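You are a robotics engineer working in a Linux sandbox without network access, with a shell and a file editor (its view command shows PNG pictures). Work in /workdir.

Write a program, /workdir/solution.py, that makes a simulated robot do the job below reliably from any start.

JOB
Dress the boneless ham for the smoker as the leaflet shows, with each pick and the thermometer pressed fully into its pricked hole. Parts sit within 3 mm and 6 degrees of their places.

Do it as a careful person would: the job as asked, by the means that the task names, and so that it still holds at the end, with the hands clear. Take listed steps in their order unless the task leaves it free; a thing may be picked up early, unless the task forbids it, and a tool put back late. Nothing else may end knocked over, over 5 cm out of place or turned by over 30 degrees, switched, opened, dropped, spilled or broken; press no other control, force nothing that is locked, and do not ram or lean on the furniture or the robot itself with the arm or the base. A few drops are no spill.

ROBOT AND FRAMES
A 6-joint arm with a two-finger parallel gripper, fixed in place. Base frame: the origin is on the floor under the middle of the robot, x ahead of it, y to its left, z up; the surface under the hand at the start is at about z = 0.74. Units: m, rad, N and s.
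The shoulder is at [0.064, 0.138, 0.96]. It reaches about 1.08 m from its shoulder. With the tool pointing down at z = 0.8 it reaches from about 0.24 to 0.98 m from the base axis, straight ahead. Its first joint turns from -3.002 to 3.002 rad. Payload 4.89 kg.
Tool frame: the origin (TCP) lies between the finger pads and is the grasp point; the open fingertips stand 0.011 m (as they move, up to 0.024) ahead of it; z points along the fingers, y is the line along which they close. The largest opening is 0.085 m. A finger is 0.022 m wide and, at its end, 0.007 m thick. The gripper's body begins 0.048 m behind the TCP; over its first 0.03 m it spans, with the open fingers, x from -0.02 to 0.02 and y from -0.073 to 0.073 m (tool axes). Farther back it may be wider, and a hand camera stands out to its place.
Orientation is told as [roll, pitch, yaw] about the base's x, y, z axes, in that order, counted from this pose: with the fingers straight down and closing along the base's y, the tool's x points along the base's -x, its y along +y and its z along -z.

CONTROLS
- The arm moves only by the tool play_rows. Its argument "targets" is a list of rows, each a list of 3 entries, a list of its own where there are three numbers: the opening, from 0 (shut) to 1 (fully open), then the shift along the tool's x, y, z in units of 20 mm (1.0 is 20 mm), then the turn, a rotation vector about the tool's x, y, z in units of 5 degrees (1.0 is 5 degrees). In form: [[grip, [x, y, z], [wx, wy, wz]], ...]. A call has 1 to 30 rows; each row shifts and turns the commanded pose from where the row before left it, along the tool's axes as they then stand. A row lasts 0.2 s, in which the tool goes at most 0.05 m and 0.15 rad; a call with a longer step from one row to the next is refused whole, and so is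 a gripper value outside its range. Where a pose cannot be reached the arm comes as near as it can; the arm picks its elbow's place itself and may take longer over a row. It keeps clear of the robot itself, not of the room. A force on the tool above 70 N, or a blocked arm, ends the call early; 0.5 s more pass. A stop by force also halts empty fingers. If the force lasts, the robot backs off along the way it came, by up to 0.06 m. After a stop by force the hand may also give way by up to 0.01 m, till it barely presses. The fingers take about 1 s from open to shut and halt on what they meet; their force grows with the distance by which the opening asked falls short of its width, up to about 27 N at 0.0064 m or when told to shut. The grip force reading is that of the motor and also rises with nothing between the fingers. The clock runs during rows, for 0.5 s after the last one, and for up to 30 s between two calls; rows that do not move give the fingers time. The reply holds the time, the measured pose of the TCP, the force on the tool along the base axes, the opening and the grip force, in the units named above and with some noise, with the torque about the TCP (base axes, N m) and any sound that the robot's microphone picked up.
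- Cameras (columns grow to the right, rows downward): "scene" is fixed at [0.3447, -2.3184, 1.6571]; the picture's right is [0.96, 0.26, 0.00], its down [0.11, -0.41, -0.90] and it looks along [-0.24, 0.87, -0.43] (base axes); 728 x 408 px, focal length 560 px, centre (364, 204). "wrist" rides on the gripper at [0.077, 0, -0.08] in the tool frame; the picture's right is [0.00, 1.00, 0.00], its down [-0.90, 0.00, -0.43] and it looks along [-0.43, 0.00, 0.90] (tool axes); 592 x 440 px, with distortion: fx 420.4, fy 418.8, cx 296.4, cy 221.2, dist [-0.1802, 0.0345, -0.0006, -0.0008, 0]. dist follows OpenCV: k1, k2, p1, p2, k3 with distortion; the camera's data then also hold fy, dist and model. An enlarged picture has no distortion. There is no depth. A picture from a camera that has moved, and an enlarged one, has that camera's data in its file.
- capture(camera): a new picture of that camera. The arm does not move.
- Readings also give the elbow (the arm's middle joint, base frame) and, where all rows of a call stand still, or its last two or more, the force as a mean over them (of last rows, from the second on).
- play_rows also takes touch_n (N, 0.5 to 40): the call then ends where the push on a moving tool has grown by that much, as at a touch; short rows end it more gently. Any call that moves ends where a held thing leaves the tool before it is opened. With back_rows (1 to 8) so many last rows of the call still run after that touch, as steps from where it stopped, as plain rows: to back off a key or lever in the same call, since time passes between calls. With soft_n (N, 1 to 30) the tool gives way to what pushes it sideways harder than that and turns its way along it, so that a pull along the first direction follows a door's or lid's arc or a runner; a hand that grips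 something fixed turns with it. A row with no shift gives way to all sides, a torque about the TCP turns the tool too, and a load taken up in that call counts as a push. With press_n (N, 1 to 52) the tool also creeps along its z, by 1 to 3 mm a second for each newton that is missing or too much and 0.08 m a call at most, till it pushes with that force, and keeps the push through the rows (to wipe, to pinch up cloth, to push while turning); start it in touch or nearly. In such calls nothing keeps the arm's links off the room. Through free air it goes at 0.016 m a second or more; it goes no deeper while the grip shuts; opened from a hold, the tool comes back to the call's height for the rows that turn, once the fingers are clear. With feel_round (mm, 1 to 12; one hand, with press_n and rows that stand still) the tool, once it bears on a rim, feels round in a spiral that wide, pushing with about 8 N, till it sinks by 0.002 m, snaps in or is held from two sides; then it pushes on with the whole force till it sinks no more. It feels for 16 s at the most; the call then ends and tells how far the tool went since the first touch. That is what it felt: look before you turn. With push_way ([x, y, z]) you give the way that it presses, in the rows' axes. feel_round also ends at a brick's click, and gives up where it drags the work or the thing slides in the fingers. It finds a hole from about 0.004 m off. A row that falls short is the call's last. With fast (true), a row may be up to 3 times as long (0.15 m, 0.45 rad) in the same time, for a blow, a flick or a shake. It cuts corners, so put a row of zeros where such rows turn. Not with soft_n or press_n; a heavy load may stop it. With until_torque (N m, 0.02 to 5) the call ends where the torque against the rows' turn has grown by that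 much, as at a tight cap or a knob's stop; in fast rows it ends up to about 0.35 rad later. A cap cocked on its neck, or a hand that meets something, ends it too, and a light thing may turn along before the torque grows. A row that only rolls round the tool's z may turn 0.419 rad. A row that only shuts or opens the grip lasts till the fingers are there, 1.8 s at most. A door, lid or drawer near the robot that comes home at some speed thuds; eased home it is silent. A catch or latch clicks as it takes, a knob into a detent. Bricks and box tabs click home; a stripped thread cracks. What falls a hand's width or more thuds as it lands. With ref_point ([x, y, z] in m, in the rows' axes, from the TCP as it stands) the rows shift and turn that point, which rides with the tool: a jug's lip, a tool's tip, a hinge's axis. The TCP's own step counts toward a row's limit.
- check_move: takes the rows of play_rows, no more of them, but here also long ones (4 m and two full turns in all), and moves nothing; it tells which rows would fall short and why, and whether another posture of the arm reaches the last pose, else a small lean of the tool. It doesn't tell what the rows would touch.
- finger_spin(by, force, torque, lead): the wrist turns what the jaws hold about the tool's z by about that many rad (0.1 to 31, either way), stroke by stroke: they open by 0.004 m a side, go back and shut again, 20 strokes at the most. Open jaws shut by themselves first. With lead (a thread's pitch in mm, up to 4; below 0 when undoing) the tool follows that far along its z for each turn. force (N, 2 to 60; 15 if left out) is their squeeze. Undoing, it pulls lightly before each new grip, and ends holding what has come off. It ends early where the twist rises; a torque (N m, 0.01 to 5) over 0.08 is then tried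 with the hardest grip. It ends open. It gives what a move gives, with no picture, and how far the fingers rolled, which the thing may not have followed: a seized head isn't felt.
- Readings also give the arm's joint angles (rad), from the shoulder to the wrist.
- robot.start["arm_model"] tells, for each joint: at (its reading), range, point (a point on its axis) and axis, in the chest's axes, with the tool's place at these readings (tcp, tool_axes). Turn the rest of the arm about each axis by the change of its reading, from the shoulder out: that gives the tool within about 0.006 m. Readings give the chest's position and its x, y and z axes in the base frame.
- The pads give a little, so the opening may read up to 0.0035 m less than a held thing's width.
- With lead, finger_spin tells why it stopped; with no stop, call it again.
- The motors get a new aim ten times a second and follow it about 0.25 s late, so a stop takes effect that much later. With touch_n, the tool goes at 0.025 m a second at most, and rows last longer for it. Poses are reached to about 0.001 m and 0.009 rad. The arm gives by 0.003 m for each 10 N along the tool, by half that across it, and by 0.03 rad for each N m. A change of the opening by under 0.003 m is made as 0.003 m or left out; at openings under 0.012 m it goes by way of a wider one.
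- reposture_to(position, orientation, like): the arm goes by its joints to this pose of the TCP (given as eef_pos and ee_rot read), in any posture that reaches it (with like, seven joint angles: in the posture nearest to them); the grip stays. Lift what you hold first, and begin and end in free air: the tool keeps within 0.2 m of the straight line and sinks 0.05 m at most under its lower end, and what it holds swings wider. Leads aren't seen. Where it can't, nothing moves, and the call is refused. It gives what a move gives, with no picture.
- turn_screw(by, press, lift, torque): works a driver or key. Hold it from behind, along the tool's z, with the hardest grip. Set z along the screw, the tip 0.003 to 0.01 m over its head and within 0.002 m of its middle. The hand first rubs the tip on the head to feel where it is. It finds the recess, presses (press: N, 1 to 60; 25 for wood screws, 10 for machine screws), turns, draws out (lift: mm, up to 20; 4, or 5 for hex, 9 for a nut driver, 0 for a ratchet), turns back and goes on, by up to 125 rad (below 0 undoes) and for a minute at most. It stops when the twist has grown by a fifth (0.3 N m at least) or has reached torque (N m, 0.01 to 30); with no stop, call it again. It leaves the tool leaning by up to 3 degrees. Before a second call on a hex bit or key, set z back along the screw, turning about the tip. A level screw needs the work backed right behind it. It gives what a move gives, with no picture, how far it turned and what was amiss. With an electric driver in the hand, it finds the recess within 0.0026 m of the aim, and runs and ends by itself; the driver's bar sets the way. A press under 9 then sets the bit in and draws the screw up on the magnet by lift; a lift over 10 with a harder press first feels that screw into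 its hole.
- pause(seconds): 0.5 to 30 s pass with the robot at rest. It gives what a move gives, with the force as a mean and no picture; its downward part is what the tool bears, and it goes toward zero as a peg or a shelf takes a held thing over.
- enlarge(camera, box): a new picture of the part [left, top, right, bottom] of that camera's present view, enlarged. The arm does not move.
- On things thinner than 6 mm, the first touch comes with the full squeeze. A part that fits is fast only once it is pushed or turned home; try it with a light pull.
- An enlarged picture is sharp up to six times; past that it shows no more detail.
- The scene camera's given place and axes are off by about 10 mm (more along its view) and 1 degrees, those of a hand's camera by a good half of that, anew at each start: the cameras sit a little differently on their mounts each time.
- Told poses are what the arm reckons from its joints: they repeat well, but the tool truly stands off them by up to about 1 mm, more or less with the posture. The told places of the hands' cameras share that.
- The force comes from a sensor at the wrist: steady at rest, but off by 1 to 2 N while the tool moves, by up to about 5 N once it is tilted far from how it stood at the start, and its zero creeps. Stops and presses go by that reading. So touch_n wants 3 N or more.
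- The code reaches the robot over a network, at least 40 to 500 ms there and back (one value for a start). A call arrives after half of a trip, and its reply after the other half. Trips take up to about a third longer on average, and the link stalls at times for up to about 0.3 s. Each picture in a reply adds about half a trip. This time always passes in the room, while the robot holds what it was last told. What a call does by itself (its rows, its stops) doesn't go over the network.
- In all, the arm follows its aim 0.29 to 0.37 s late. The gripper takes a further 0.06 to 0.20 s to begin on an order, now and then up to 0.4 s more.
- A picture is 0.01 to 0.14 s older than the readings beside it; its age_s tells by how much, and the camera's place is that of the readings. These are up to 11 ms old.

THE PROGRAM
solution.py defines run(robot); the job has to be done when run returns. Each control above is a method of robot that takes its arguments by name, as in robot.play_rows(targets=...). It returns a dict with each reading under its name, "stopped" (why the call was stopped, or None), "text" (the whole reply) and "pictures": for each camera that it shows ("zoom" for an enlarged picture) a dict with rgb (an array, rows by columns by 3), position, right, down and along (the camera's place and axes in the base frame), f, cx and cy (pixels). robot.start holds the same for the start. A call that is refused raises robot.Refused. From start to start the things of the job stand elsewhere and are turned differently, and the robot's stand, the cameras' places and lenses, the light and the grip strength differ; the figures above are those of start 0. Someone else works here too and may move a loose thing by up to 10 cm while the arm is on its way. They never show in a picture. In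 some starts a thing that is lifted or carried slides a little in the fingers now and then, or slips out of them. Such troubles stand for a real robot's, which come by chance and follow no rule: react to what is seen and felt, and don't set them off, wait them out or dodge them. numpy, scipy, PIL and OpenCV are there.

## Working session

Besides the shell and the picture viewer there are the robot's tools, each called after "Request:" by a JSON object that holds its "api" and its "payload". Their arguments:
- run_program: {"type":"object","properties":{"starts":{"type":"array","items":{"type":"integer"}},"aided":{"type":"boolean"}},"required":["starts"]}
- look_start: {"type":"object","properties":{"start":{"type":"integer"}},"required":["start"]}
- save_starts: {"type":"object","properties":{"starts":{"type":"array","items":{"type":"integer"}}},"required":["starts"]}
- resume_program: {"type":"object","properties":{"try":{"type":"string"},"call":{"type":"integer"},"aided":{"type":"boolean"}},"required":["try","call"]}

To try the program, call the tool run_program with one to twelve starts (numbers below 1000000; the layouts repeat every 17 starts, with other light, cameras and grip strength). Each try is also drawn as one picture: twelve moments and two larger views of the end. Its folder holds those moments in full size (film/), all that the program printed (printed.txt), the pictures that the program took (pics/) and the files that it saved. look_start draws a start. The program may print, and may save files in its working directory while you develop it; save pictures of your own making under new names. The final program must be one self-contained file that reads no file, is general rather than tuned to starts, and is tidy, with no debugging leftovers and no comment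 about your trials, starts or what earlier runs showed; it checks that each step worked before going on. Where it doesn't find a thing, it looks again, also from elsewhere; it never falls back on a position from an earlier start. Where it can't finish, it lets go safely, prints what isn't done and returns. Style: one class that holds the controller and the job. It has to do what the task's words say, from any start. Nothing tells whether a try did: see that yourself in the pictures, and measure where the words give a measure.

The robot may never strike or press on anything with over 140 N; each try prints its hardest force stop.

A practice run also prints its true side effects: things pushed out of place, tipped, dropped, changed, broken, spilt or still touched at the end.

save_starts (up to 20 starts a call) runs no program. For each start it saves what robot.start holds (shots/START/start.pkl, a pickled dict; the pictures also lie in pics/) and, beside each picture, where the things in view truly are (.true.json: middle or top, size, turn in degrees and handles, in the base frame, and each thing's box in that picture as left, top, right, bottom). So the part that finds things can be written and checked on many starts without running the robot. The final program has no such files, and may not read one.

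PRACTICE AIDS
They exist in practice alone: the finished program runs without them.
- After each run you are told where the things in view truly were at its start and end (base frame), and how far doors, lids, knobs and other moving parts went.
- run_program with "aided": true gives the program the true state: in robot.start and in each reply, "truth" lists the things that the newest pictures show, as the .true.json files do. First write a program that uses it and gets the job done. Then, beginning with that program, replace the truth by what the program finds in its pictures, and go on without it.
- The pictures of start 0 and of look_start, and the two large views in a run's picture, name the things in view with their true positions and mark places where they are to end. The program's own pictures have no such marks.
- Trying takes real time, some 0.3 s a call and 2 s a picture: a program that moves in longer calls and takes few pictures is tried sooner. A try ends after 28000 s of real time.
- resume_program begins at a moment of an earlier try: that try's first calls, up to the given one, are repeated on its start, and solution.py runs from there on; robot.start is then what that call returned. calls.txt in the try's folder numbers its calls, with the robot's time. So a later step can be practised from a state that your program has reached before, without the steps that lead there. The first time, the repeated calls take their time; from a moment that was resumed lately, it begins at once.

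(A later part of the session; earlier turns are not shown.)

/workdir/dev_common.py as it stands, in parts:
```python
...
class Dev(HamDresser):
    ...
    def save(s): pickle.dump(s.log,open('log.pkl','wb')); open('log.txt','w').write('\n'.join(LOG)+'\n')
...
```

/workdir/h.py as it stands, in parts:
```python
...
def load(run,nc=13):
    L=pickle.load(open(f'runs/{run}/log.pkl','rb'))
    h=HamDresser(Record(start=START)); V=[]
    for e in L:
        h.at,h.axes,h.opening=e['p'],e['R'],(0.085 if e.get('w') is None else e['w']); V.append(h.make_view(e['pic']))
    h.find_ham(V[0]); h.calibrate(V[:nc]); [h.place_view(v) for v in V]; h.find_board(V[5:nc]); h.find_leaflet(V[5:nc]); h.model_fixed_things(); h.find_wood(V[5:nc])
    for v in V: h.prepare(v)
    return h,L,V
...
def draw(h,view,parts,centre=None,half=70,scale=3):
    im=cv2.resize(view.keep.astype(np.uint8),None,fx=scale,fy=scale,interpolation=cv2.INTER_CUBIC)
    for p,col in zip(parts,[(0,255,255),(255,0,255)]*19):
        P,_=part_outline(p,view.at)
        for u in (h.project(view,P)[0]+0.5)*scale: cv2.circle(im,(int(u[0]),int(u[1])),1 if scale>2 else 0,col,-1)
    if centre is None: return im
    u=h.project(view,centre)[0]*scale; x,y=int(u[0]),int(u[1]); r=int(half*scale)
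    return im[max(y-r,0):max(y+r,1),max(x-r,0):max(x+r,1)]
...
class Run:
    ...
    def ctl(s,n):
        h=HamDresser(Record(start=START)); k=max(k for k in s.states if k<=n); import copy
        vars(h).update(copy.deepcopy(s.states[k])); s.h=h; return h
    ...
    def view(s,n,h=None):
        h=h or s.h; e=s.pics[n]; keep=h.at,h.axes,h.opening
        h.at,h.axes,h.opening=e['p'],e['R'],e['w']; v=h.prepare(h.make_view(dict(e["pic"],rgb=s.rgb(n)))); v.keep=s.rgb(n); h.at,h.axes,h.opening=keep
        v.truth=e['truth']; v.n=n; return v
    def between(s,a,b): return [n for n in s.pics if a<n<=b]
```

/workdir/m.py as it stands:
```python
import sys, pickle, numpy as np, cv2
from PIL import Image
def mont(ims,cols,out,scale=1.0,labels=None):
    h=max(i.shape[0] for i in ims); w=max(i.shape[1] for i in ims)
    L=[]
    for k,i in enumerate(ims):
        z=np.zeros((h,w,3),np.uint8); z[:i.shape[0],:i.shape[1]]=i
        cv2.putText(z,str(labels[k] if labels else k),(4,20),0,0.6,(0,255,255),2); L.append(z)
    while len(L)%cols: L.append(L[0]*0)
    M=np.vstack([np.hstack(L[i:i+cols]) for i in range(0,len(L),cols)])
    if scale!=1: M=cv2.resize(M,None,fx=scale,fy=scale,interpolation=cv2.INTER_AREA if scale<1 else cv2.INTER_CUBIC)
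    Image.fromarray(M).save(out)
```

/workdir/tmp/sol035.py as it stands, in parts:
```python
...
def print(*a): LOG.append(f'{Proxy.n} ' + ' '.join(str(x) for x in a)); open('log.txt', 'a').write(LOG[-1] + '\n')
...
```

Request:
{"api": "run_program", "payload": {"starts": [14,20,29,17,19,22,24,26,30,33], "aided": true}}

```text
start 14: the program ran to its end; ended at 1119 s after 414 calls; force stops 0; side effects: none; picture: runs/035_start14/film.png
truly, at the start (base frame, m): pineapple ring middle [0.249, 0.645, 0.758], turned -45.0 degrees; pineapple ring middle [0.217, 0.75, 0.758], turned -146.0 degrees; pineapple ring middle [0.051, 0.552, 0.758], turned 147.0 degrees; pineapple ring middle [0.1, 0.677, 0.758], turned 20.0 degrees; cherry pick middle [0.386, 0.182, 0.751], turned 127.0 degrees; cherry pick middle [0.332, 0.224, 0.752], turned -25.0 degrees; cherry pick middle [0.569, 0.434, 0.765], turned 73.0 degrees; kumquat pick middle [0.541, 0.154, 0.764], turned 115.0 degrees; kumquat pick middle [0.413, 0.142, 0.75], turned 102.0 degrees; kumquat pick middle [0.608, 0.132, 0.752], turned 9.0 degrees; kumquat pick middle [0.713, 0.363, 0.752], turned 33.0 degrees; meat thermometer middle [0.644, 0.158, 0.758], turned -61.0 degrees; boneless ham middle [0.359, 0.465, 0.797], turned -45.0 degrees
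truly, at the end (base frame, m): pineapple ring middle [0.417, 0.465, 0.848], turned -68.0 degrees; pineapple ring middle [0.301, 0.463, 0.848], turned 168.0 degrees; pineapple ring middle [0.359, 0.406, 0.848], turned 108.0 degrees; pineapple ring middle [0.36, 0.523, 0.848], turned 20.0 degrees; cherry pick middle [0.3, 0.465, 0.842], turned -112.0 degrees; cherry pick middle [0.359, 0.406, 0.842], turned 155.0 degrees; cherry pick middle [0.417, 0.465, 0.842], turned 148.0 degrees; cherry pick middle [0.359, 0.523, 0.842], turned 20.0 degrees; kumquat pick middle [0.417, 0.406, 0.846], turned -174.0 degrees; kumquat pick middle [0.305, 0.411, 0.846], turned 132.0 degrees; kumquat pick middle [0.3, 0.523, 0.846], turned -105.0 degrees; kumquat pick middle [0.412, 0.518, 0.846], turned 76.0 degrees; meat thermometer middle [0.359, 0.465, 0.845], turned -19.0 degrees; boneless ham middle [0.359, 0.465, 0.797], turned -45.0 degrees; carving board middle [0.351, 0.458, 0.773], turned -45.0 degrees; ham garnish leaflet middle [0.51, 0.73, 0.873], turned -40.0 degrees
truly, parts that move: brown carton left bottom flap turns from 90 (shut) to 0 (open) degrees: 0 at the start, 0 to 0 on the way, 0 at the end; brown carton front bottom flap turns from 90 (shut) to 0 (open) degrees: 0 at the start, 0 to 0 on the way, 0 at the end; brown carton back bottom flap turns from 90 (shut) to 0 (open) degrees: 0 at the start, 0 to 0 on the way, 0 at the end; brown carton left wall turns from 90 (shut) to 0 (open) degrees: 2 at the start, 2 to 2 on the way, 2 at the end; brown carton back wall turns from 90 (shut) to 0 (open) degrees: 178 at the start, 178 to 178 on the way, 178 at the end

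start 20: the program ran to its end; ended at 1101 s after 454 calls; force stops 0; side effects: none; picture: runs/035_start20/film.png
truly, at the start (base frame, m): pineapple ring middle [0.368, 0.798, 0.758], turned -139.0 degrees; pineapple ring middle [0.313, 0.699, 0.758], turned -95.0 degrees; pineapple ring middle [0.396, 0.405, 0.756], turned -23.0 degrees; cherry pick middle [0.677, 0.318, 0.764], turned 132.0 degrees; cherry pick middle [0.523, 0.235, 0.752], turned -5.0 degrees; cherry pick middle [0.717, 0.173, 0.764], turned -33.0 degrees; cherry pick middle [0.804, 0.343, 0.764], turned -58.0 degrees; kumquat pick middle [0.481, 0.243, 0.752], turned -80.0 degrees; kumquat pick middle [0.705, 0.229, 0.764], turned 109.0 degrees; kumquat pick middle [0.838, 0.232, 0.751], turned -130.0 degrees; kumquat pick middle [0.792, 0.437, 0.764], turned -16.0 degrees; meat thermometer middle [0.661, 0.207, 0.763], turned 28.0 degrees
truly, at the end (base frame, m): pineapple ring middle [0.535, 0.442, 0.848], turned 29.0 degrees; pineapple ring middle [0.536, 0.559, 0.848], turned 176.0 degrees; pineapple ring middle [0.476, 0.501, 0.848], turned -148.0 degrees; pineapple ring middle [0.594, 0.499, 0.848], turned -22.0 degrees; cherry pick middle [0.535, 0.441, 0.842], turned 132.0 degrees; cherry pick middle [0.594, 0.5, 0.842], turned 145.0 degrees; cherry pick middle [0.477, 0.5, 0.842], turned 115.0 degrees; cherry pick middle [0.535, 0.559, 0.842], turned 136.0 degrees; kumquat pick middle [0.477, 0.559, 0.846], turned -68.0 degrees; kumquat pick middle [0.589, 0.554, 0.846], turned -167.0 degrees; kumquat pick middle [0.482, 0.446, 0.846], turned 113.0 degrees; kumquat pick middle [0.594, 0.441, 0.846], turned 179.0 degrees; meat thermometer middle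 [0.535, 0.5, 0.845], turned 109.0 degrees; boneless ham middle [0.535, 0.5, 0.797], turned -45.0 degrees; carving board middle [0.528, 0.493, 0.773], turned -45.0 degrees; ham garnish leaflet middle [0.692, 0.757, 0.873], turned -45.0 degrees

start 29: the program ran to its end; ended at 1014 s after 323 calls; force stops 0; side effects: none; picture: runs/035_start29/film.png
truly, at the start (base frame, m): pineapple ring middle [0.286, 0.635, 0.758], turned -28.0 degrees; pineapple ring middle [0.164, 0.718, 0.758], turned -174.0 degrees; pineapple ring middle [0.154, 0.464, 0.758], turned 91.0 degrees; pineapple ring middle [0.085, 0.639, 0.758], turned 140.0 degrees; cherry pick middle [0.643, 0.089, 0.752], turned -57.0 degrees; cherry pick middle [0.503, 0.263, 0.792], turned -45.0 degrees; cherry pick middle [0.695, 0.123, 0.752], turned 133.0 degrees; cherry pick middle [0.697, 0.318, 0.764], turned -33.0 degrees; kumquat pick middle [0.46, 0.117, 0.752], turned 70.0 degrees; kumquat pick middle [0.472, 0.138, 0.764], turned 78.0 degrees; kumquat pick middle [0.404, 0.157, 0.752], turned -161.0 degrees; kumquat pick middle [0.618, 0.392, 0.764], turned 20.0 degrees; meat thermometer middle [0.556, 0.109, 0.757], turned -158.0 degrees; boneless ham middle [0.394, 0.429, 0.797], turned -45.0 degrees; carving board middle [0.387, 0.422, 0.773], turned -45.0 degrees; ham garnish leaflet middle [0.56, 0.675, 0.873], turned -38.0 degrees
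truly, at the end (base frame, m): pineapple ring middle [0.394, 0.371, 0.848], turned -29.0 degrees; pineapple ring middle [0.453, 0.43, 0.848], turned 150.0 degrees; pineapple ring middle [0.393, 0.489, 0.848], turned 69.0 degrees; pineapple ring middle [0.315, 0.578, 0.787], turned -55.0 degrees; cherry pick middle [0.643, 0.089, 0.752], turned -57.0 degrees; cherry pick middle [0.503, 0.263, 0.792], turned -45.0 degrees; cherry pick middle [0.695, 0.123, 0.752], turned 133.0 degrees; cherry pick middle [0.697, 0.318, 0.764], turned -33.0 degrees; kumquat pick middle [0.46, 0.117, 0.752], turned 70.0 degrees; kumquat pick middle [0.472, 0.138, 0.764], turned 78.0 degrees; kumquat pick middle [0.404, 0.157, 0.752], turned -161.0 degrees; kumquat pick middle [0.618, 0.392, 0.764], turned 20.0 degrees; meat thermometer middle [0.556, 0.109, 0.757], turned -158.0 degrees; boneless ham middle [0.394, 0.429, 0.797], turned -45.0 degrees; ham garnish leaflet middle [0.56, 0.675, 0.873], turned -38.0 degrees; carving board middle [0.387, 0.422, 0.773], turned -45.0 degrees

start 17: the program ran to its end; ended at 1270 s after 462 calls; force stops 0; side effects: none; picture: runs/035_start17/film.png
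truly, at the start (base frame, m): pineapple ring middle [0.358, 0.617, 0.758], turned 41.0 degrees; pineapple ring middle [0.292, 0.712, 0.758], turned -76.0 degrees; pineapple ring middle [0.216, 0.457, 0.758], turned 38.0 degrees; pineapple ring middle [0.129, 0.563, 0.758], turned -64.0 degrees; cherry pick middle [0.623, 0.045, 0.753], turned 93.0 degrees; cherry pick middle [0.578, 0.093, 0.764], turned -2.0 degrees; kumquat pick middle [0.41, 0.138, 0.75], turned 97.0 degrees; kumquat pick middle [0.523, 0.06, 0.752], turned -48.0 degrees; kumquat pick middle [0.452, 0.18, 0.762], turned 125.0 degrees; kumquat pick middle [0.618, 0.348, 0.764], turned 115.0 degrees; meat thermometer middle [0.678, 0.118, 0.758], turned 179.0 degrees; boneless ham middle [0.429, 0.394, 0.797], turned -45.0 degrees
truly, at the end (base frame, m): pineapple ring middle [0.37, 0.394, 0.848], turned 58.0 degrees; pineapple ring middle [0.428, 0.335, 0.848], turned -115.0 degrees; pineapple ring middle [0.43, 0.452, 0.848], turned 54.0 degrees; pineapple ring middle [0.488, 0.393, 0.848], turned -103.0 degrees; cherry pick middle [0.429, 0.335, 0.842], turned 114.0 degrees; cherry pick middle [0.371, 0.394, 0.842], turned 155.0 degrees; cherry pick middle [0.429, 0.453, 0.842], turned 169.0 degrees; cherry pick middle [0.488, 0.394, 0.842], turned 163.0 degrees; kumquat pick middle [0.376, 0.34, 0.846], turned 162.0 degrees; kumquat pick middle [0.488, 0.335, 0.846], turned 149.0 degrees; kumquat pick middle [0.371, 0.453, 0.846], turned -176.0 degrees; kumquat pick middle [0.483, 0.448, 0.846], turned -164.0 degrees; meat thermometer middle [0.429, 0.394, 0.845], turned -138.0 degrees; boneless ham middle [0.429, 0.394, 0.797], turned -45.0 degrees; carving board middle [0.422, 0.387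, 0.773], turned -45.0 degrees; ham garnish leaflet middle [0.604, 0.619, 0.873], turned -50.0 degrees
truly, parts that move: brown carton left wall turns from 90 (shut) to 0 (open) degrees: 2 at the start, 2 to 2 on the way, 2 at the end; brown carton left bottom flap turns from 90 (shut) to 0 (open) degrees: 0 at the start, 0 to 0 on the way, 0 at the end; brown carton front bottom flap turns from 90 (shut) to 0 (open) degrees: 0 at the start, 0 to 0 on the way, 0 at the end; brown carton back wall turns from 90 (shut) to 0 (open) degrees: 178 at the start, 178 to 178 on the way, 178 at the end; brown carton back bottom flap turns from 90 (shut) to 0 (open) degrees: 0 at the start, 0 to 0 on the way, 0 at the end

start 19: the program ran to its end; ended at 1118 s after 405 calls; force stops 0; side effects: none; picture: runs/035_start19/film.png
truly, at the start (base frame, m): pineapple ring middle [0.249, 0.574, 0.758], turned -45.0 degrees; pineapple ring middle [0.202, 0.665, 0.758], turned -9.0 degrees; pineapple ring middle [0.153, 0.467, 0.758], turned 11.0 degrees; pineapple ring middle [0.041, 0.591, 0.758], turned 9.0 degrees; cherry pick middle [0.544, 0.092, 0.764], turned -142.0 degrees; cherry pick middle [0.437, 0.123, 0.764], turned -155.0 degrees; cherry pick middle [0.383, 0.144, 0.764], turned 103.0 degrees; cherry pick middle [0.614, 0.333, 0.764], turned -59.0 degrees; kumquat pick middle [0.596, 0.044, 0.751], turned 54.0 degrees; kumquat pick middle [0.652, 0.116, 0.751], turned -128.0 degrees; kumquat pick middle [0.516, 0.049, 0.762], turned 39.0 degrees; kumquat pick middle [0.662, 0.238, 0.762], turned -123.0 degrees; meat thermometer middle [0.554, 0.251, 0.799], turned -32.0 degrees; boneless ham middle [0.359, 0.394, 0.797], turned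 -45.0 degrees; carving board middle [0.351, 0.387, 0.773], turned -45.0 degrees
truly, at the end (base frame, m): pineapple ring middle [0.359, 0.452, 0.848], turned -30.0 degrees; pineapple ring middle [0.359, 0.335, 0.848], turned -45.0 degrees; pineapple ring middle [0.3, 0.394, 0.848], turned -34.0 degrees; pineapple ring middle [0.417, 0.394, 0.848], turned -34.0 degrees; cherry pick middle [0.359, 0.453, 0.842], turned 159.0 degrees; cherry pick middle [0.3, 0.394, 0.842], turned 160.0 degrees; cherry pick middle [0.417, 0.394, 0.842], turned -113.0 degrees; cherry pick middle [0.359, 0.335, 0.842], turned 149.0 degrees; kumquat pick middle [0.417, 0.335, 0.846], turned 166.0 degrees; kumquat pick middle [0.305, 0.34, 0.846], turned 89.0 degrees; kumquat pick middle [0.412, 0.448, 0.846], turned -159.0 degrees; kumquat pick middle [0.3, 0.453, 0.846], turned -161.0 degrees; meat thermometer middle [0.358, 0.394, 0.845], turned -48.0 degrees; boneless ham middle [0.359, 0.394, 0.797], turned -45.0 degrees; carving board middle [0.351, 0.387, 0.773], turned -45.0 degrees; ham garnish leaflet middle [0.531, 0.627, 0.873], turned -41.0 degrees
truly, parts that move: brown carton left bottom flap turns from 90 (shut) to 0 (open) degrees: 0 at the start, 0 to 0 on the way, 0 at the end; brown carton front bottom flap turns from 90 (shut) to 0 (open) degrees: 0 at the start, 0 to 0 on the way, 0 at the end; brown carton back bottom flap turns from 90 (shut) to 0 (open) degrees: 0 at the start, 0 to 0 on the way, 0 at the end

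start 22: the program ran to its end; ended at 1461 s after 569 calls; force stops 0; side effects: none; picture: runs/035_start22/film.png
truly, at the start (base frame, m): pineapple ring middle [0.154, 0.804, 0.757], turned 175.0 degrees; pineapple ring middle [0.173, 0.554, 0.758], turned -147.0 degrees; pineapple ring middle [0.125, 0.646, 0.758], turned -121.0 degrees; cherry pick middle [0.461, 0.291, 0.792], turned -45.0 degrees; cherry pick middle [0.455, 0.169, 0.752], turned 99.0 degrees; cherry pick middle [0.568, 0.206, 0.764], turned -64.0 degrees; cherry pick middle [0.669, 0.326, 0.764], turned -61.0 degrees; kumquat pick middle [0.534, 0.149, 0.762], turned 14.0 degrees; kumquat pick middle [0.351, 0.254, 0.752], turned 66.0 degrees; kumquat pick middle [0.67, 0.191, 0.75], turned -119.0 degrees; kumquat pick middle [0.62, 0.435, 0.762], turned 29.0 degrees; meat thermometer middle [0.474, 0.246, 0.758], turned 51.0 degrees
truly, at the end (base frame, m): pineapple ring middle [0.335, 0.5, 0.848], turned -30.0 degrees; pineapple ring middle [0.394, 0.442, 0.848], turned 134.0 degrees; pineapple ring middle [0.393, 0.559, 0.848], turned -132.0 degrees; pineapple ring middle [0.453, 0.5, 0.848], turned -150.0 degrees; cherry pick middle [0.453, 0.5, 0.842], turned -16.0 degrees; cherry pick middle [0.394, 0.441, 0.842], turned 65.0 degrees; cherry pick middle [0.335, 0.5, 0.842], turned 156.0 degrees; cherry pick middle [0.394, 0.559, 0.842], turned -6.0 degrees; kumquat pick middle [0.453, 0.441, 0.846], turned 180.0 degrees; kumquat pick middle [0.448, 0.554, 0.846], turned 61.0 degrees; kumquat pick middle [0.335, 0.559, 0.846], turned -178.0 degrees; kumquat pick middle [0.34, 0.446, 0.846], turned 155.0 degrees; meat thermometer middle [0.394, 0.5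, 0.845], turned 116.0 degrees; boneless ham middle [0.394, 0.5, 0.797], turned -45.0 degrees; carving board middle [0.387, 0.493, 0.773], turned -45.0 degrees; ham garnish leaflet middle [0.624, 0.652, 0.873], turned -45.0 degrees

start 24: the program ran to its end; ended at 1060 s after 429 calls; force stops 0; side effects: none; picture: runs/035_start24/film.png
truly, at the start (base frame, m): pineapple ring middle [0.452, 0.634, 0.758], turned 25.0 degrees; pineapple ring middle [0.25, 0.485, 0.757], turned -60.0 degrees; pineapple ring middle [0.344, 0.528, 0.758], turned -45.0 degrees; pineapple ring middle [0.333, 0.672, 0.758], turned 78.0 degrees; cherry pick middle [0.704, 0.163, 0.764], turned -177.0 degrees; cherry pick middle [0.721, 0.079, 0.764], turned 155.0 degrees; cherry pick middle [0.597, 0.172, 0.764], turned 47.0 degrees; cherry pick middle [0.789, 0.237, 0.764], turned -87.0 degrees; kumquat pick middle [0.522, 0.212, 0.76], turned -19.0 degrees; kumquat pick middle [0.643, 0.225, 0.762], turned -40.0 degrees; kumquat pick middle [0.627, 0.07, 0.752], turned -156.0 degrees; kumquat pick middle [0.781, 0.366, 0.764], turned -146.0 degrees; meat thermometer middle [0.815, 0.168, 0.758], turned 84.0 degrees; boneless ham middle [0.535, 0.429, 0.797], turned -45.0 degrees; carving board middle [0.528, 0.422, 0.773], turned -45.0 degrees
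truly, at the end (base frame, m): pineapple ring middle [0.536, 0.487, 0.848], turned -4.0 degrees; pineapple ring middle [0.477, 0.429, 0.848], turned -95.0 degrees; pineapple ring middle [0.536, 0.37, 0.848], turned -67.0 degrees; pineapple ring middle [0.594, 0.429, 0.848], turned 47.0 degrees; cherry pick middle [0.477, 0.429, 0.842], turned 72.0 degrees; cherry pick middle [0.594, 0.429, 0.842], turned 178.0 degrees; cherry pick middle [0.535, 0.488, 0.842], turned 154.0 degrees; cherry pick middle [0.535, 0.371, 0.842], turned 54.0 degrees; kumquat pick middle [0.477, 0.488, 0.846], turned 129.0 degrees; kumquat pick middle [0.482, 0.376, 0.846], turned -110.0 degrees; kumquat pick middle [0.589, 0.483, 0.846], turned -33.0 degrees; kumquat pick middle [0.594, 0.371, 0.846], turned 173.0 degrees; meat thermometer middle [0.535, 0.429, 0.845], turned 139.0 degrees; boneless ham middle [0.535, 0.429, 0.797], turned -45.0 degrees; carving board middle [0.528, 0.422, 0.773], turned -45.0 degrees; ham garnish leaflet middle [0.694, 0.681, 0.873], turned -41.0 degrees

start 26: the program ran to its end; ended at 1207 s after 502 calls; force stops 0; side effects: none; picture: runs/035_start26/film.png
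truly, at the start (base frame, m): pineapple ring middle [0.176, 0.418, 0.758], turned 162.0 degrees; pineapple ring middle [0.41, 0.188, 0.758], turned 142.0 degrees; pineapple ring middle [0.327, 0.603, 0.758], turned 2.0 degrees; cherry pick middle [0.501, 0.129, 0.764], turned 12.0 degrees; cherry pick middle [0.572, 0.033, 0.764], turned 159.0 degrees; cherry pick middle [0.656, -0.01, 0.764], turned -160.0 degrees; cherry pick middle [0.795, 0.228, 0.753], turned 135.0 degrees; kumquat pick middle [0.698, 0.021, 0.762], turned -52.0 degrees; kumquat pick middle [0.461, 0.11, 0.753], turned -116.0 degrees; kumquat pick middle [0.585, 0.091, 0.762], turned -50.0 degrees; kumquat pick middle [0.747, 0.25, 0.764], turned -146.0 degrees; meat thermometer middle [0.799, -0.017, 0.751], turned -52.0 degrees; boneless ham middle [0.5, 0.323, 0.797], turned -45.0 degrees; carving board middle [0.493, 0.316, 0.773], turned -45.0 degrees
truly, at the end (base frame, m): pineapple ring middle [0.5, 0.383, 0.848], turned -83.0 degrees; pineapple ring middle [0.441, 0.324, 0.848], turned 127.0 degrees; pineapple ring middle [0.559, 0.323, 0.848], turned 158.0 degrees; pineapple ring middle [0.502, 0.264, 0.848], turned -36.0 degrees; cherry pick middle [0.5, 0.382, 0.842], turned 73.0 degrees; cherry pick middle [0.559, 0.323, 0.842], turned 141.0 degrees; cherry pick middle [0.441, 0.323, 0.842], turned -91.0 degrees; cherry pick middle [0.5, 0.264, 0.842], turned 129.0 degrees; kumquat pick middle [0.554, 0.377, 0.846], turned -140.0 degrees; kumquat pick middle [0.441, 0.382, 0.846], turned -112.0 degrees; kumquat pick middle [0.446, 0.269, 0.846], turned -53.0 degrees; kumquat pick middle [0.559, 0.265, 0.846], turned -86.0 degrees; meat thermometer middle [0.5, 0.323, 0.845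], turned 26.0 degrees; boneless ham middle [0.5, 0.323, 0.797], turned -45.0 degrees; carving board middle [0.493, 0.316, 0.773], turned -45.0 degrees; ham garnish leaflet middle [0.693, 0.539, 0.873], turned -48.0 degrees

start 30: the program ran to its end; ended at 1190 s after 416 calls; force stops 0; side effects: none; picture: runs/035_start30/film.png
truly, at the start (base frame, m): pineapple ring middle [0.355, 0.68, 0.758], turned -45.0 degrees; pineapple ring middle [0.361, 0.807, 0.757], turned -115.0 degrees; pineapple ring middle [0.164, 0.57, 0.757], turned -53.0 degrees; pineapple ring middle [0.216, 0.738, 0.758], turned 109.0 degrees; cherry pick middle [0.678, 0.13, 0.752], turned 57.0 degrees; cherry pick middle [0.746, 0.204, 0.75], turned -146.0 degrees; cherry pick middle [0.551, 0.211, 0.764], turned -114.0 degrees; kumquat pick middle [0.539, 0.185, 0.752], turned 111.0 degrees; kumquat pick middle [0.662, 0.233, 0.762], turned 178.0 degrees; kumquat pick middle [0.437, 0.249, 0.752], turned 20.0 degrees; kumquat pick middle [0.696, 0.459, 0.762], turned -8.0 degrees; meat thermometer middle [0.622, 0.172, 0.763], turned -106.0 degrees; boneless ham middle [0.465, 0.5, 0.797], turned -45.0 degrees; carving board middle [0.458, 0.493, 0.773], turned -45.0 degrees
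truly, at the end (base frame, m): pineapple ring middle [0.524, 0.501, 0.848], turned -68.0 degrees; pineapple ring middle [0.465, 0.56, 0.848], turned -108.0 degrees; pineapple ring middle [0.406, 0.5, 0.848], turned -85.0 degrees; pineapple ring middle [0.465, 0.442, 0.848], turned 80.0 degrees; cherry pick middle [0.406, 0.5, 0.842], turned -20.0 degrees; cherry pick middle [0.465, 0.441, 0.842], turned 111.0 degrees; cherry pick middle [0.465, 0.559, 0.842], turned 134.0 degrees; cherry pick middle [0.523, 0.5, 0.842], turned 163.0 degrees; kumquat pick middle [0.406, 0.559, 0.846], turned -80.0 degrees; kumquat pick middle [0.411, 0.446, 0.846], turned 173.0 degrees; kumquat pick middle [0.518, 0.554, 0.846], turned -74.0 degrees; kumquat pick middle [0.523, 0.441, 0.846], turned 151.0 degrees; meat thermometer middle [0.465, 0.5, 0.845], turned -65.0 degrees; boneless ham middle [0.465, 0.5, 0.797], turned -45.0 degrees; carving board middle [0.458, 0.493, 0.773], turned -45.0 degrees; ham garnish leaflet middle [0.698, 0.672, 0.873], turned -44.0 degrees

start 33: the program ran to its end; ended at 1147 s after 429 calls; force stops 0; side effects: none; picture: runs/035_start33/film.png
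truly, at the start (base frame, m): pineapple ring middle [0.461, 0.645, 0.758], turned -45.0 degrees; pineapple ring middle [0.43, 0.779, 0.758], turned -53.0 degrees; pineapple ring middle [0.315, 0.51, 0.758], turned 41.0 degrees; pineapple ring middle [0.226, 0.647, 0.758], turned -76.0 degrees; cherry pick middle [0.63, 0.162, 0.752], turned 38.0 degrees; cherry pick middle [0.689, 0.138, 0.764], turned 84.0 degrees; cherry pick middle [0.723, 0.341, 0.792], turned -45.0 degrees; cherry pick middle [0.84, 0.261, 0.764], turned 37.0 degrees; kumquat pick middle [0.759, 0.152, 0.762], turned 71.0 degrees; kumquat pick middle [0.828, 0.185, 0.762], turned -96.0 degrees; kumquat pick middle [0.542, 0.252, 0.752], turned -24.0 degrees; kumquat pick middle [0.728, 0.5, 0.764], turned -2.0 degrees; meat thermometer middle [0.595, 0.23, 0.758], turned 69.0 degrees; boneless ham middle [0.571, 0.465, 0.797], turned -45.0 degrees; carving board middle [0.564, 0.457, 0.773], turned -45.0 degrees
truly, at the end (base frame, m): pineapple ring middle [0.571, 0.406, 0.848], turned -68.0 degrees; pineapple ring middle [0.571, 0.524, 0.848], turned -76.0 degrees; pineapple ring middle [0.513, 0.464, 0.848], turned 10.0 degrees; pineapple ring middle [0.629, 0.465, 0.848], turned -115.0 degrees; cherry pick middle [0.512, 0.465, 0.842], turned -138.0 degrees; cherry pick middle [0.571, 0.406, 0.842], turned 143.0 degrees; cherry pick middle [0.629, 0.465, 0.842], turned -20.0 degrees; cherry pick middle [0.571, 0.523, 0.842], turned -164.0 degrees; kumquat pick middle [0.624, 0.518, 0.846], turned -162.0 degrees; kumquat pick middle [0.517, 0.411, 0.846], turned 160.0 degrees; kumquat pick middle [0.629, 0.406, 0.846], turned 141.0 degrees; kumquat pick middle [0.512, 0.523, 0.846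], turned -152.0 degrees; meat thermometer middle [0.571, 0.465, 0.845], turned -154.0 degrees; boneless ham middle [0.571, 0.465, 0.797], turned -45.0 degrees; carving board middle [0.564, 0.458, 0.773], turned -45.0 degrees; ham garnish leaflet middle [0.816, 0.622, 0.873], turned -43.0 degrees
```

```bash
cd /workdir
for s in 14 20 29 17 19 22 24 26 30 33; do echo "$s: $(tail -1 runs/035_start$s/log.txt) | $(grep 'Trying' runs/035_start$s/log.txt | cut -c1-60 | sed 's/Trying again: //' | tr '\n' ';')"; done; sed -n '/== advance ring \[[0-9]\] /,$p' runs/035_start29/log.txt | cut -c1-170 | head -70
```

```text
14: 414 end t=1119 real 1908 cpu 171 mem 372 | 
20: 454 end t=1101 real 1968 cpu 175 mem 361 | 222 no loose cherry is to be seen.;
29: 323 end t=1014 real 1736 cpu 381 mem 459 | 39 stopped in row 12: the held thing left the ;105 stopped in row 6: the held thing left the ;147 the ring did not stay at its hole.;183 no loose ring is to be seen.;201 no loose ring is to be seen.;219 no loose ring is to be seen.;237 no loose ring is to be seen.;255 no loose ring is to be seen.;273 no loose ring is to be seen.;297 the ring is no longer there.;321 the ring is no longer there.;
17: 462 end t=1270 real 2104 cpu 281 mem 371 | 
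19: 405 end t=1118 real 1837 cpu 174 mem 357 | 
22: 569 end t=1461 real 2551 cpu 352 mem 431 | 121 stopped in row 18: the held thing left the;177 stopped in row 7: the held thing left the ;468 stopped in row 5: the held thing left the ;500 stopped in row 7: the held thing left the ;
24: 429 end t=1060 real 1815 cpu 172 mem 371 | 336 stopped in row 19: the held thing left the;
26: 502 end t=1207 real 2034 cpu 205 mem 384 | 220 stopped in row 9: the held thing left the ;391 stopped in row 8: the held thing left the ;453 stopped in row 8: the held thing left the ;
30: 416 end t=1190 real 1910 cpu 172 mem 369 | 163 no loose cherry is to be seen.;
33: 429 end t=1147 real 2110 cpu 274 mem 370 | 
183 == advance ring [4] t=533
183 Trying again: no loose ring is to be seen.
201 survey ['ch1.9', 'ch1.9', 'ch1.9', 'ch1.8', 'ku1.9', 'ku1.8', 'ku1.8', 'ku1.7', 'th1.2']
201 == advance ring [4] t=568
201 Trying again: no loose ring is to be seen.
219 survey ['ch2.0', 'ch2.0', 'ch1.9', 'ch1.9', 'ku1.8', 'ku1.7', 'ku1.7', 'ku1.6', 'th1.3']
219 == advance ring [4] t=629
219 Trying again: no loose ring is to be seen.
237 survey ['ch2.0', 'ch1.9', 'ch1.9', 'ch1.9', 'ku1.8', 'ku1.8', 'ku1.7', 'ku1.7', 'th1.2']
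237 == advance ring [4] t=690
237 Trying again: no loose ring is to be seen.
255 survey ['ch1.9', 'ch1.9', 'ch1.9', 'ch1.8', 'ku1.9', 'ku1.8', 'ku1.7', 'ku1.7', 'th1.4']
255 == advance ring [4] t=748
255 Trying again: no loose ring is to be seen.
273 survey ['ch1.9', 'ch1.9', 'ch1.8', 'ch1.8', 'ku1.8', 'ku1.6', 'ku1.5', 'ku1.5', 'th1.3']
273 == advance ring [4] t=821
273 Trying again: no loose ring is to be seen.
291 survey ['ri1.1', 'ch1.9', 'ch1.9', 'ch1.9', 'ch1.9', 'ku1.9', 'ku1.8', 'ku1.8', 'ku1.7', 'th1.2']
291 == advance ring [4] t=886
297 Trying again: the ring is no longer there.
315 survey ['ri1.1', 'ch2.0', 'ch2.0', 'ch1.9', 'ch1.9', 'ku1.8', 'ku1.8', 'ku1.7', 'ku1.7', 'th1.3']
315 == advance ring [4] t=961
321 Trying again: the ring is no longer there.
321 Not done (too many tries have failed). Still to be placed: 1 x ring, 4 x cherry, 4 x kumquat, 1 x thermometer.
323 end t=1014 real 1736 cpu 381 mem 459
```

View /workdir/runs/035_start29/film.png

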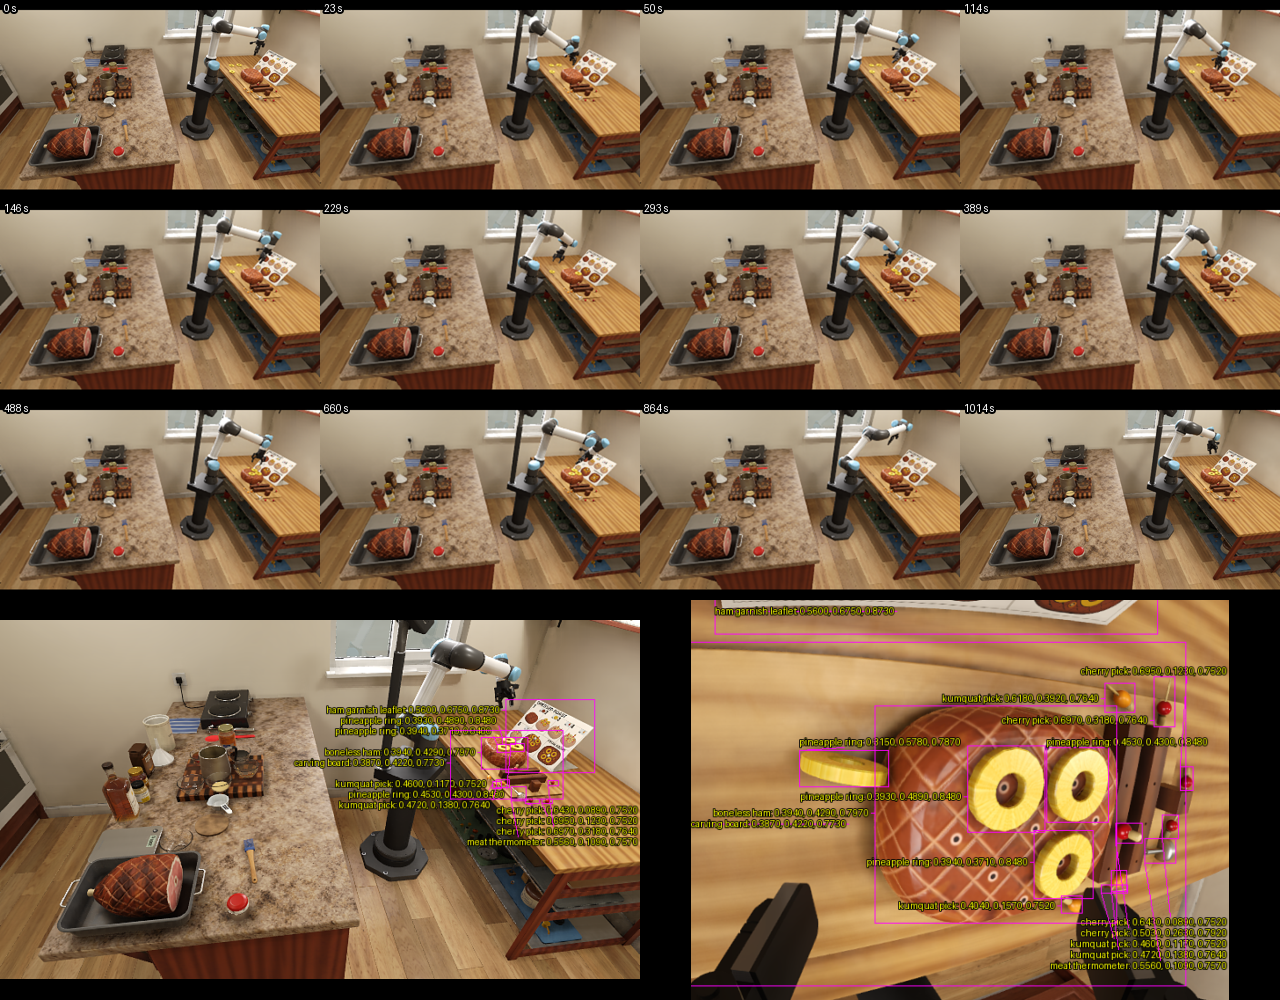

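```bash
cd /workdir && awk '$1<=183' runs/035_start29/log.txt | cut -c1-150; python3 - <<'E'
import pickle
P=pickle.load(open('/workdir/runs/035_start29/log.pkl','rb'))['pics']
last=None
for p in P:
    T=[(t['centre'],t['tilt']) for t in p['truth'] if 'ring' in t['name'] and t['tilt']>8]
    if T and T!=last: print(p['n'],T); last=T
E
```

```text
26 board q 1.58
26 found ['ri2.2', 'ri2.2', 'ri2.1', 'ri2.1', 'ch2.0', 'ch1.9', 'ch1.9', 'ch1.9', 'ku1.8', 'ku1.7', 'ku1.7', 'ku1.7', 'th1.3'] table 740.0
26 == advance ring [1, 2, 3, 4] t=50
32 examine ring m0.63 M1.75 err [-0.4 -0.4 -0.5] dtilt 1 tilt 0 moved [ 0.1 -0.1 -0.1]
32 take ring cost 0.3 D w 70 open 84 lean -1 ay -0.00 tilt 1 
35   feel 6.0 True [-0.7  0.6 -0.5] F [-0.6 -0.2  0.1]
36   grips  62.5>65.2:9.1
37   last look 0.52 held w 64.7 asked 62.5 f 9.4
38   stop: stopped in row 12: the held thing left the tool; the commanded pose is now the measured on F [-0.1  0.1  0.6]
39 Trying again: stopped in row 12: the held thing left the tool; the commanded pose is now the measured one.
57 survey ['ri2.2', 'ri2.1', 'ri1.7', 'ch1.9', 'ch1.9', 'ch1.9', 'ch1.9', 'ku1.9', 'ku1.8', 'ku1.8', 'ku1.7', 'th1.2']
57 == advance ring [1, 2, 3, 4] t=149
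63 examine ring m0.62 M1.78 err [-0.3 -0.  -0.5] dtilt 1 tilt 0 moved [ 0.1 -0.   0.4]
63 take ring cost 0.4 D w 70 open 84 lean -1 ay 0.00 tilt 1 
66   feel 6.0 True [-0.7 -0.3 -0.2] F [-0.4 -0.6  0.3]
67   grips  62.5>65.5:10.4
68   last look 0.52 held w 65.5 asked 62.5 f 10.5
70 measure m 0.46 lean 0 dat [-0.  -0.3  0.3] dtip [ 0.1 -0.2  0.3] err [-1.2 -0.6 -0.2] dtilt 0 tilt 1
72   feel 4.0 True [-0.1  0.3  0.2] F [ 0.4 -0.4  0.5]
75 released m0.58 off [ 0.2 -0.2  0. ] letgo [-0.1  0.3  2.2] err [-0.6 -1.  -0.1] dtilt 1 tilt 0
75 == advance ring [2, 3, 4] t=224
81 examine ring m0.61 M1.96 err [-0.3 -0.8 -0.1] dtilt 1 tilt 0 moved [-0.  -0.2  0.1]
81 take ring cost 0.3 D w 70 open 84 lean 0 ay 0.00 tilt 1 
84   feel 6.0 True [-0.8  0.4 -0.2] F [ 0.  -0.4  0.6]
85   grips  62.5>64.7:9.7
86   last look 0.53 held w 64.7 asked 62.5 f 9.5
88 measure m 0.49 lean -0 dat [-0.  -1.1  0.9] dtip [-0.1 -1.   0.9] err [ 0.3 -0.6 -0.8] dtilt 0 tilt 1
90   feel 4.0 True [ 0.2  0.2 -0.2] F [-0.5 -0.4  1.1]
93 released m0.58 off [-0.6  0.6  0. ] letgo [0.2 0.3 1.8] err [-0.  -0.6 -0.2] dtilt 1 tilt 0
93 == advance ring [3, 4] t=273
99 examine ring m0.42 M1.70 err [-0.4 -0.5  0.2] dtilt 2 tilt 0 moved [-0.2 -0.1  0.7]
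99 take ring cost 0.5 D w 70 open 84 lean -2 ay -0.00 tilt 0 
102   feel 6.0 True [0.4 1.4 1.5] F [-0.5 -1.2  5.1]
103   grips  62.5>66.1:15.1
104   stop: stopped in row 6: the held thing left the tool; the commanded pose is now the measured one F [-0.2 -0.2  1.2]
105 Trying again: stopped in row 6: the held thing left the tool; the commanded pose is now the measured one.
123 survey ['ri1.7', 'ch2.0', 'ch1.9', 'ch1.9', 'ch1.8', 'ku1.8', 'ku1.7', 'ku1.7', 'ku1.7', 'th1.3']
123 == advance ring [3, 4] t=338
129 examine ring m0.54 M1.96 err [-0.7 -0.  -0.7] dtilt 1 tilt 0 moved [-0.2  0.3 -0.2]
129 take ring cost 1.0 D w 70 open 84 lean -1 ay 0.00 tilt 0 
132   feel 6.0 True [-0.1 -0.1 -0.1] F [-0.5 -0.5  0.3]
133   grips  62.5>65.5:11.0
134   last look 0.51 held w 65.2 asked 62.5 f 10.1
136 measure m 0.48 lean -1 dat [-0.  -1.3  1.3] dtip [ 0.  -1.3  1.3] err [-0.7 -2.5 -1.1] dtilt -1 tilt 1
138   feel 4.0 True [ 0.1 -0.1  0.2] F [-0.3  0.1  0.6]
147 examine ring m0.67 M2.27 err [-0.9 -0.5 -0.2] dtilt 1 tilt 0 moved [ 0.4  2.  -2.5]
147 released m0.59 off [ 0.5  1.9 -0.3] letgo [ 0.1 -0.1  2.2] err [-0.9 -0.5 -0.2] dtilt 1 tilt 0
147 Trying again: the ring did not stay at its hole.
165 survey ['ri2.1', 'ch1.9', 'ch1.9', 'ch1.9', 'ch1.9', 'ku1.8', 'ku1.7', 'ku1.7', 'ku1.6', 'th1.3']
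165 == advance ring [3, 4] t=462
171 examine ring m0.67 M2.20 err [-0.6 -0.3 -0.1] dtilt 1 tilt 0 moved [-0.   0.2 -0.2]
171 take ring cost 0.9 D w 70 open 84 lean 0 ay 0.00 tilt 1 
174   feel 6.0 True [0.4 0.3 0.8] F [ 0.1 -0.9  0.5]
175   grips  62.5>65.2:9.4
176   last look 0.58 held w 65.2 asked 62.5 f 9.0
178 measure m 0.45 lean -1 dat [-0.  -0.9  1. ] dtip [-0.1 -0.8  1. ] err [ 0.7 -1.4 -0.1] dtilt 0 tilt 1
180   feel 4.0 True [ 0.6 -0.4  0.3] F [-0.1 -0.7  0.3]
183 released m0.58 off [-0.6  0.5  0. ] letgo [ 0.5 -0.3  0.3] err [-1.   0.1  0. ] dtilt 1 tilt 0
183 == advance ring [4] t=533
183 Trying again: no loose ring is to be seen.
43 [([0.313, 0.606, 0.768], 163)]
109 [([0.316, 0.578, 0.787], 90)]
136 [([0.315, 0.578, 0.787], 90)]
```

```bash
cd /workdir && export OMP_NUM_THREADS=1 && cat > t34.py <<'E'
from h import *
r=Run('035_start29'); h=r.ctl(57); ims=[]
for n in r.between(39,57)[:3]+r.between(93,99):
    v=r.view(n); ims.append(cv2.resize(draw(h,v,[p for p in h.loose if p.kind=='ring'],np.array([.3,.62,.76]),70 if n<60 else 130,2),(300,300)))
h=r.ctl(123)
for n in r.between(105,123)[:3]+r.between(291,297):
    v=r.view(n); ims.append(cv2.resize(draw(h,v,[],np.array([.316,.578,.787]),70 if n<200 else 130,2),(300,300)))
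Image.fromarray(np.vstack([np.hstack(ims[k:k+3]) for k in (0,3,6,9)])).resize((810,1080)).save('tmp/a.png')
E
python3 t34.py
```

```text
(no output)
```

View /workdir/tmp/a.png

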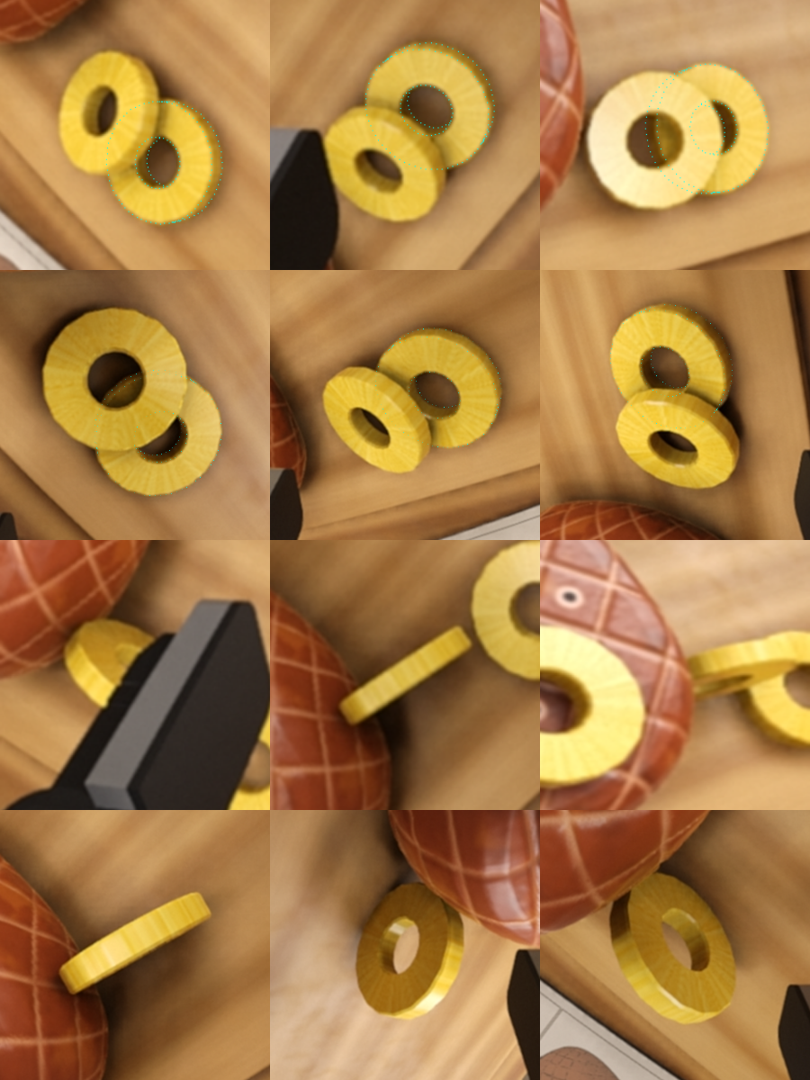

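```bash
cd /workdir && cat > t35.py <<'E'
import re,glob,sys,numpy as np
np.set_printoptions(precision=1,suppress=True,linewidth=200)
vec=lambda s:[float(x) for x in s.split()]
for run in sys.argv[1:]:
    D={}; G={}; PV=[]; miss=0; n=0
    for f in glob.glob(f'/workdir/runs/{run}_start*/log.txt'):
        kind=None; m=None; piv=False
        for l in open(f):
            w=l.split()
            if len(w)<2: continue
            if w[1]=='take': kind=w[2]; wid=w[7]; m=None
            if w[1]=='grips':
                a,o,F=map(float,re.split('[>:]',w[-1])); G.setdefault(kind+wid,[]).append([o-a,F])
            if w[1]=='measure': m=vec(re.search(r'dat \[([^\]]*)',l).group(1))
            if w[1]=='released' and kind=='ring' and m: D.setdefault('ring',[]).append(m+vec(re.search(r'off \[([^\]]*)',l).group(1))[:2])
            if w[1]=='feel' and w[2]=='3.5': n+=1; miss+=w[3]=='False'
    v=np.array(D['ring']); print(run,'ring dat mean',v[:,:3].mean(0),'sd',v[:,:3].std(0),'off',np.percentile(np.hypot(v[:,3],v[:,4]),[50,90,100]),'corr',np.corrcoef(abs(v[:,1]),np.hypot(v[:,3],v[:,4]))[0,1].round(2),'hole misses',miss,'/',n)
    for k,g in sorted(G.items()): g=np.array(g); print('  ',k,len(g),'short',np.percentile(g[:,0],[0,5,50,100]),'F',np.percentile(g[:,1],[0,50,100]))
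E
python3 t35.py 021 035; grep -B14 "no loose" runs/035_start30/log.txt | cut -c1-140 | grep -E "found|survey|examine|loose|advance"; grep -E "found|survey" runs/035_start{20,30}/log.txt | cut -c1-200
```

```text
021 ring dat mean [ 0.  -0.1  0.6] sd [0.  0.6 0.8] off [0.8 1.6 2.8] corr 0.57 hole misses 40 / 138
   cherry12 2 short [2.1 2.1 2.3 2.5] F [11.1 12.1 13. ]
   cherry22 48 short [1.2 1.5 2.1 3.1] F [ 3.3  6.1 17.6]
   cherry71 2 short [1.2 1.2 1.5 1.8] F [4.8 5.5 6.2]
   kumquat12 1 short [2.8 2.8 2.8 2.8] F [9.6 9.6 9.6]
   kumquat22 47 short [1.6 1.8 2.5 2.9] F [ 3.4  7.8 11.6]
   kumquat79 2 short [2.7 2.7 2.8 2.8] F [7.8 8.2 8.5]
   ring70 51 short [1.  1.  1.5 2.7] F [ 1.5  5.7 12.4]
   thermometer42 12 short [2.4 2.5 2.5 3.4] F [17.1 17.8 20.9]
035 ring dat mean [ 0. -0.  1.] sd [0.  0.7 0.6] off [0.8 1.3 2. ] corr 0.58 hole misses 11 / 92
   cherry12 2 short [3.  3.  3.2 3.4] F [12.9 15.1 17.4]
   cherry22 42 short [2.2 2.3 3.2 3.6] F [ 5.1  8.6 15.2]
   cherry71 3 short [2.8 2.8 3.  3.6] F [ 9.  11.3 13.1]
   kumquat12 1 short [4.2 4.2 4.2 4.2] F [19.2 19.2 19.2]
   kumquat22 40 short [2.6 3.1 3.7 4. ] F [ 6.5 11.6 16.1]
   kumquat79 1 short [5.5 5.5 5.5 5.5] F [15. 15. 15.]
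   ring70 42 short [1.8 2.3 3.  4.4] F [ 7.1 11.1 17.3]
   thermometer10 1 short [4.4 4.4 4.4 4.4] F [27.5 27.5 27.5]
   thermometer42 14 short [3.7 3.8 4.  4.9] F [15.7 18.7 24.5]
163 == advance cherry [3, 4] t=470
163 Trying again: no loose cherry is to be seen.
runs/035_start20/log.txt:28 found ['ri2.3', 'ri2.2', 'ri2.2', 'ri2.0', 'ch2.1', 'ch2.0', 'ch1.7', 'ch1.7', 'ku2.0', 'ku1.9', 'ku1.9', 'ku1.9', 'th1.8'] table 740.2
runs/035_start20/log.txt:240 survey ['ch2.0', 'ku1.9', 'ku1.8', 'ku1.7', 'ku1.7', 'th1.7']
runs/035_start30/log.txt:26 found ['ri2.3', 'ri2.3', 'ri2.2', 'ri2.2', 'ch2.1', 'ch2.0', 'ch1.9', 'ch1.9', 'ku1.9', 'ku1.8', 'ku1.8', 'ku1.7', 'th1.7'] table 740.0
runs/035_start30/log.txt:181 survey ['ch2.0', 'ch1.9', 'ku1.9', 'ku1.9', 'ku1.8', 'ku1.6', 'th1.7']
```

```bash
cd /workdir && export OMP_NUM_THREADS=1 && cat > t36.py <<'E'
from h import *
for name in ('035_start30','035_start20'):
    r=Run(name); last=None
    for n,s in sorted(r.states.items()):
        c=[(np.round(p.at*1000).astype(int).tolist(),round(getattr(p,'merit',0),1)) for p in s['loose'] if p.kind=='cherry']
        if c!=last and n<230 and (last is None or len(c)!=len(last)): print(n,c)
        last=c
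E
python3 t36.py; grep -h "ring\|grips" runs/035_start*/log.txt | grep -B2 "62.5>64.[0-5]" | head -12 | cut -c1-120; grep -l "62.5>64.[0-5]" runs/035_start*/log.txt
```

```text
26 [([669, 130, 751], np.float64(2.1)), ([740, 212, 753], np.float64(2.0)), ([543, 215, 763], np.float64(1.9)), ([508, 647, 762], np.float64(1.9))]
56 [([503, 649, 767], np.float64(1.3)), ([543, 215, 763], np.float64(1.9))]
117 [([543, 215, 763], np.float64(1.9))]
148 []
181 [([669, 130, 751], np.float64(2.0)), ([740, 212, 754], np.float64(1.9))]
196 [([668, 131, 750], np.float64(2.1))]
227 []
28 [([523, 225, 752], np.float64(2.1)), ([712, 165, 764], np.float64(2.0)), ([795, 337, 763], np.float64(1.7)), ([684, 324, 762], np.float64(1.7))]
58 [([523, 225, 752], np.float64(2.1)), ([795, 337, 763], np.float64(1.7)), ([684, 324, 762], np.float64(1.7))]
120 [([795, 337, 763], np.float64(1.7)), ([684, 324, 762], np.float64(1.7))]
166 [([684, 324, 763], np.float64(1.5))]
209 []
50 examine ring m0.62 M2.18 err [ 0.2 -0.2 -0.4] dtilt 1 tilt 0 moved [0.2 0.  0.1]
50 take ring cost 0.7 D w 70 open 84 lean -1 ay 0.00 tilt 1 
54   grips  62.5>64.3:12.3
runs/035_start26/log.txt
```

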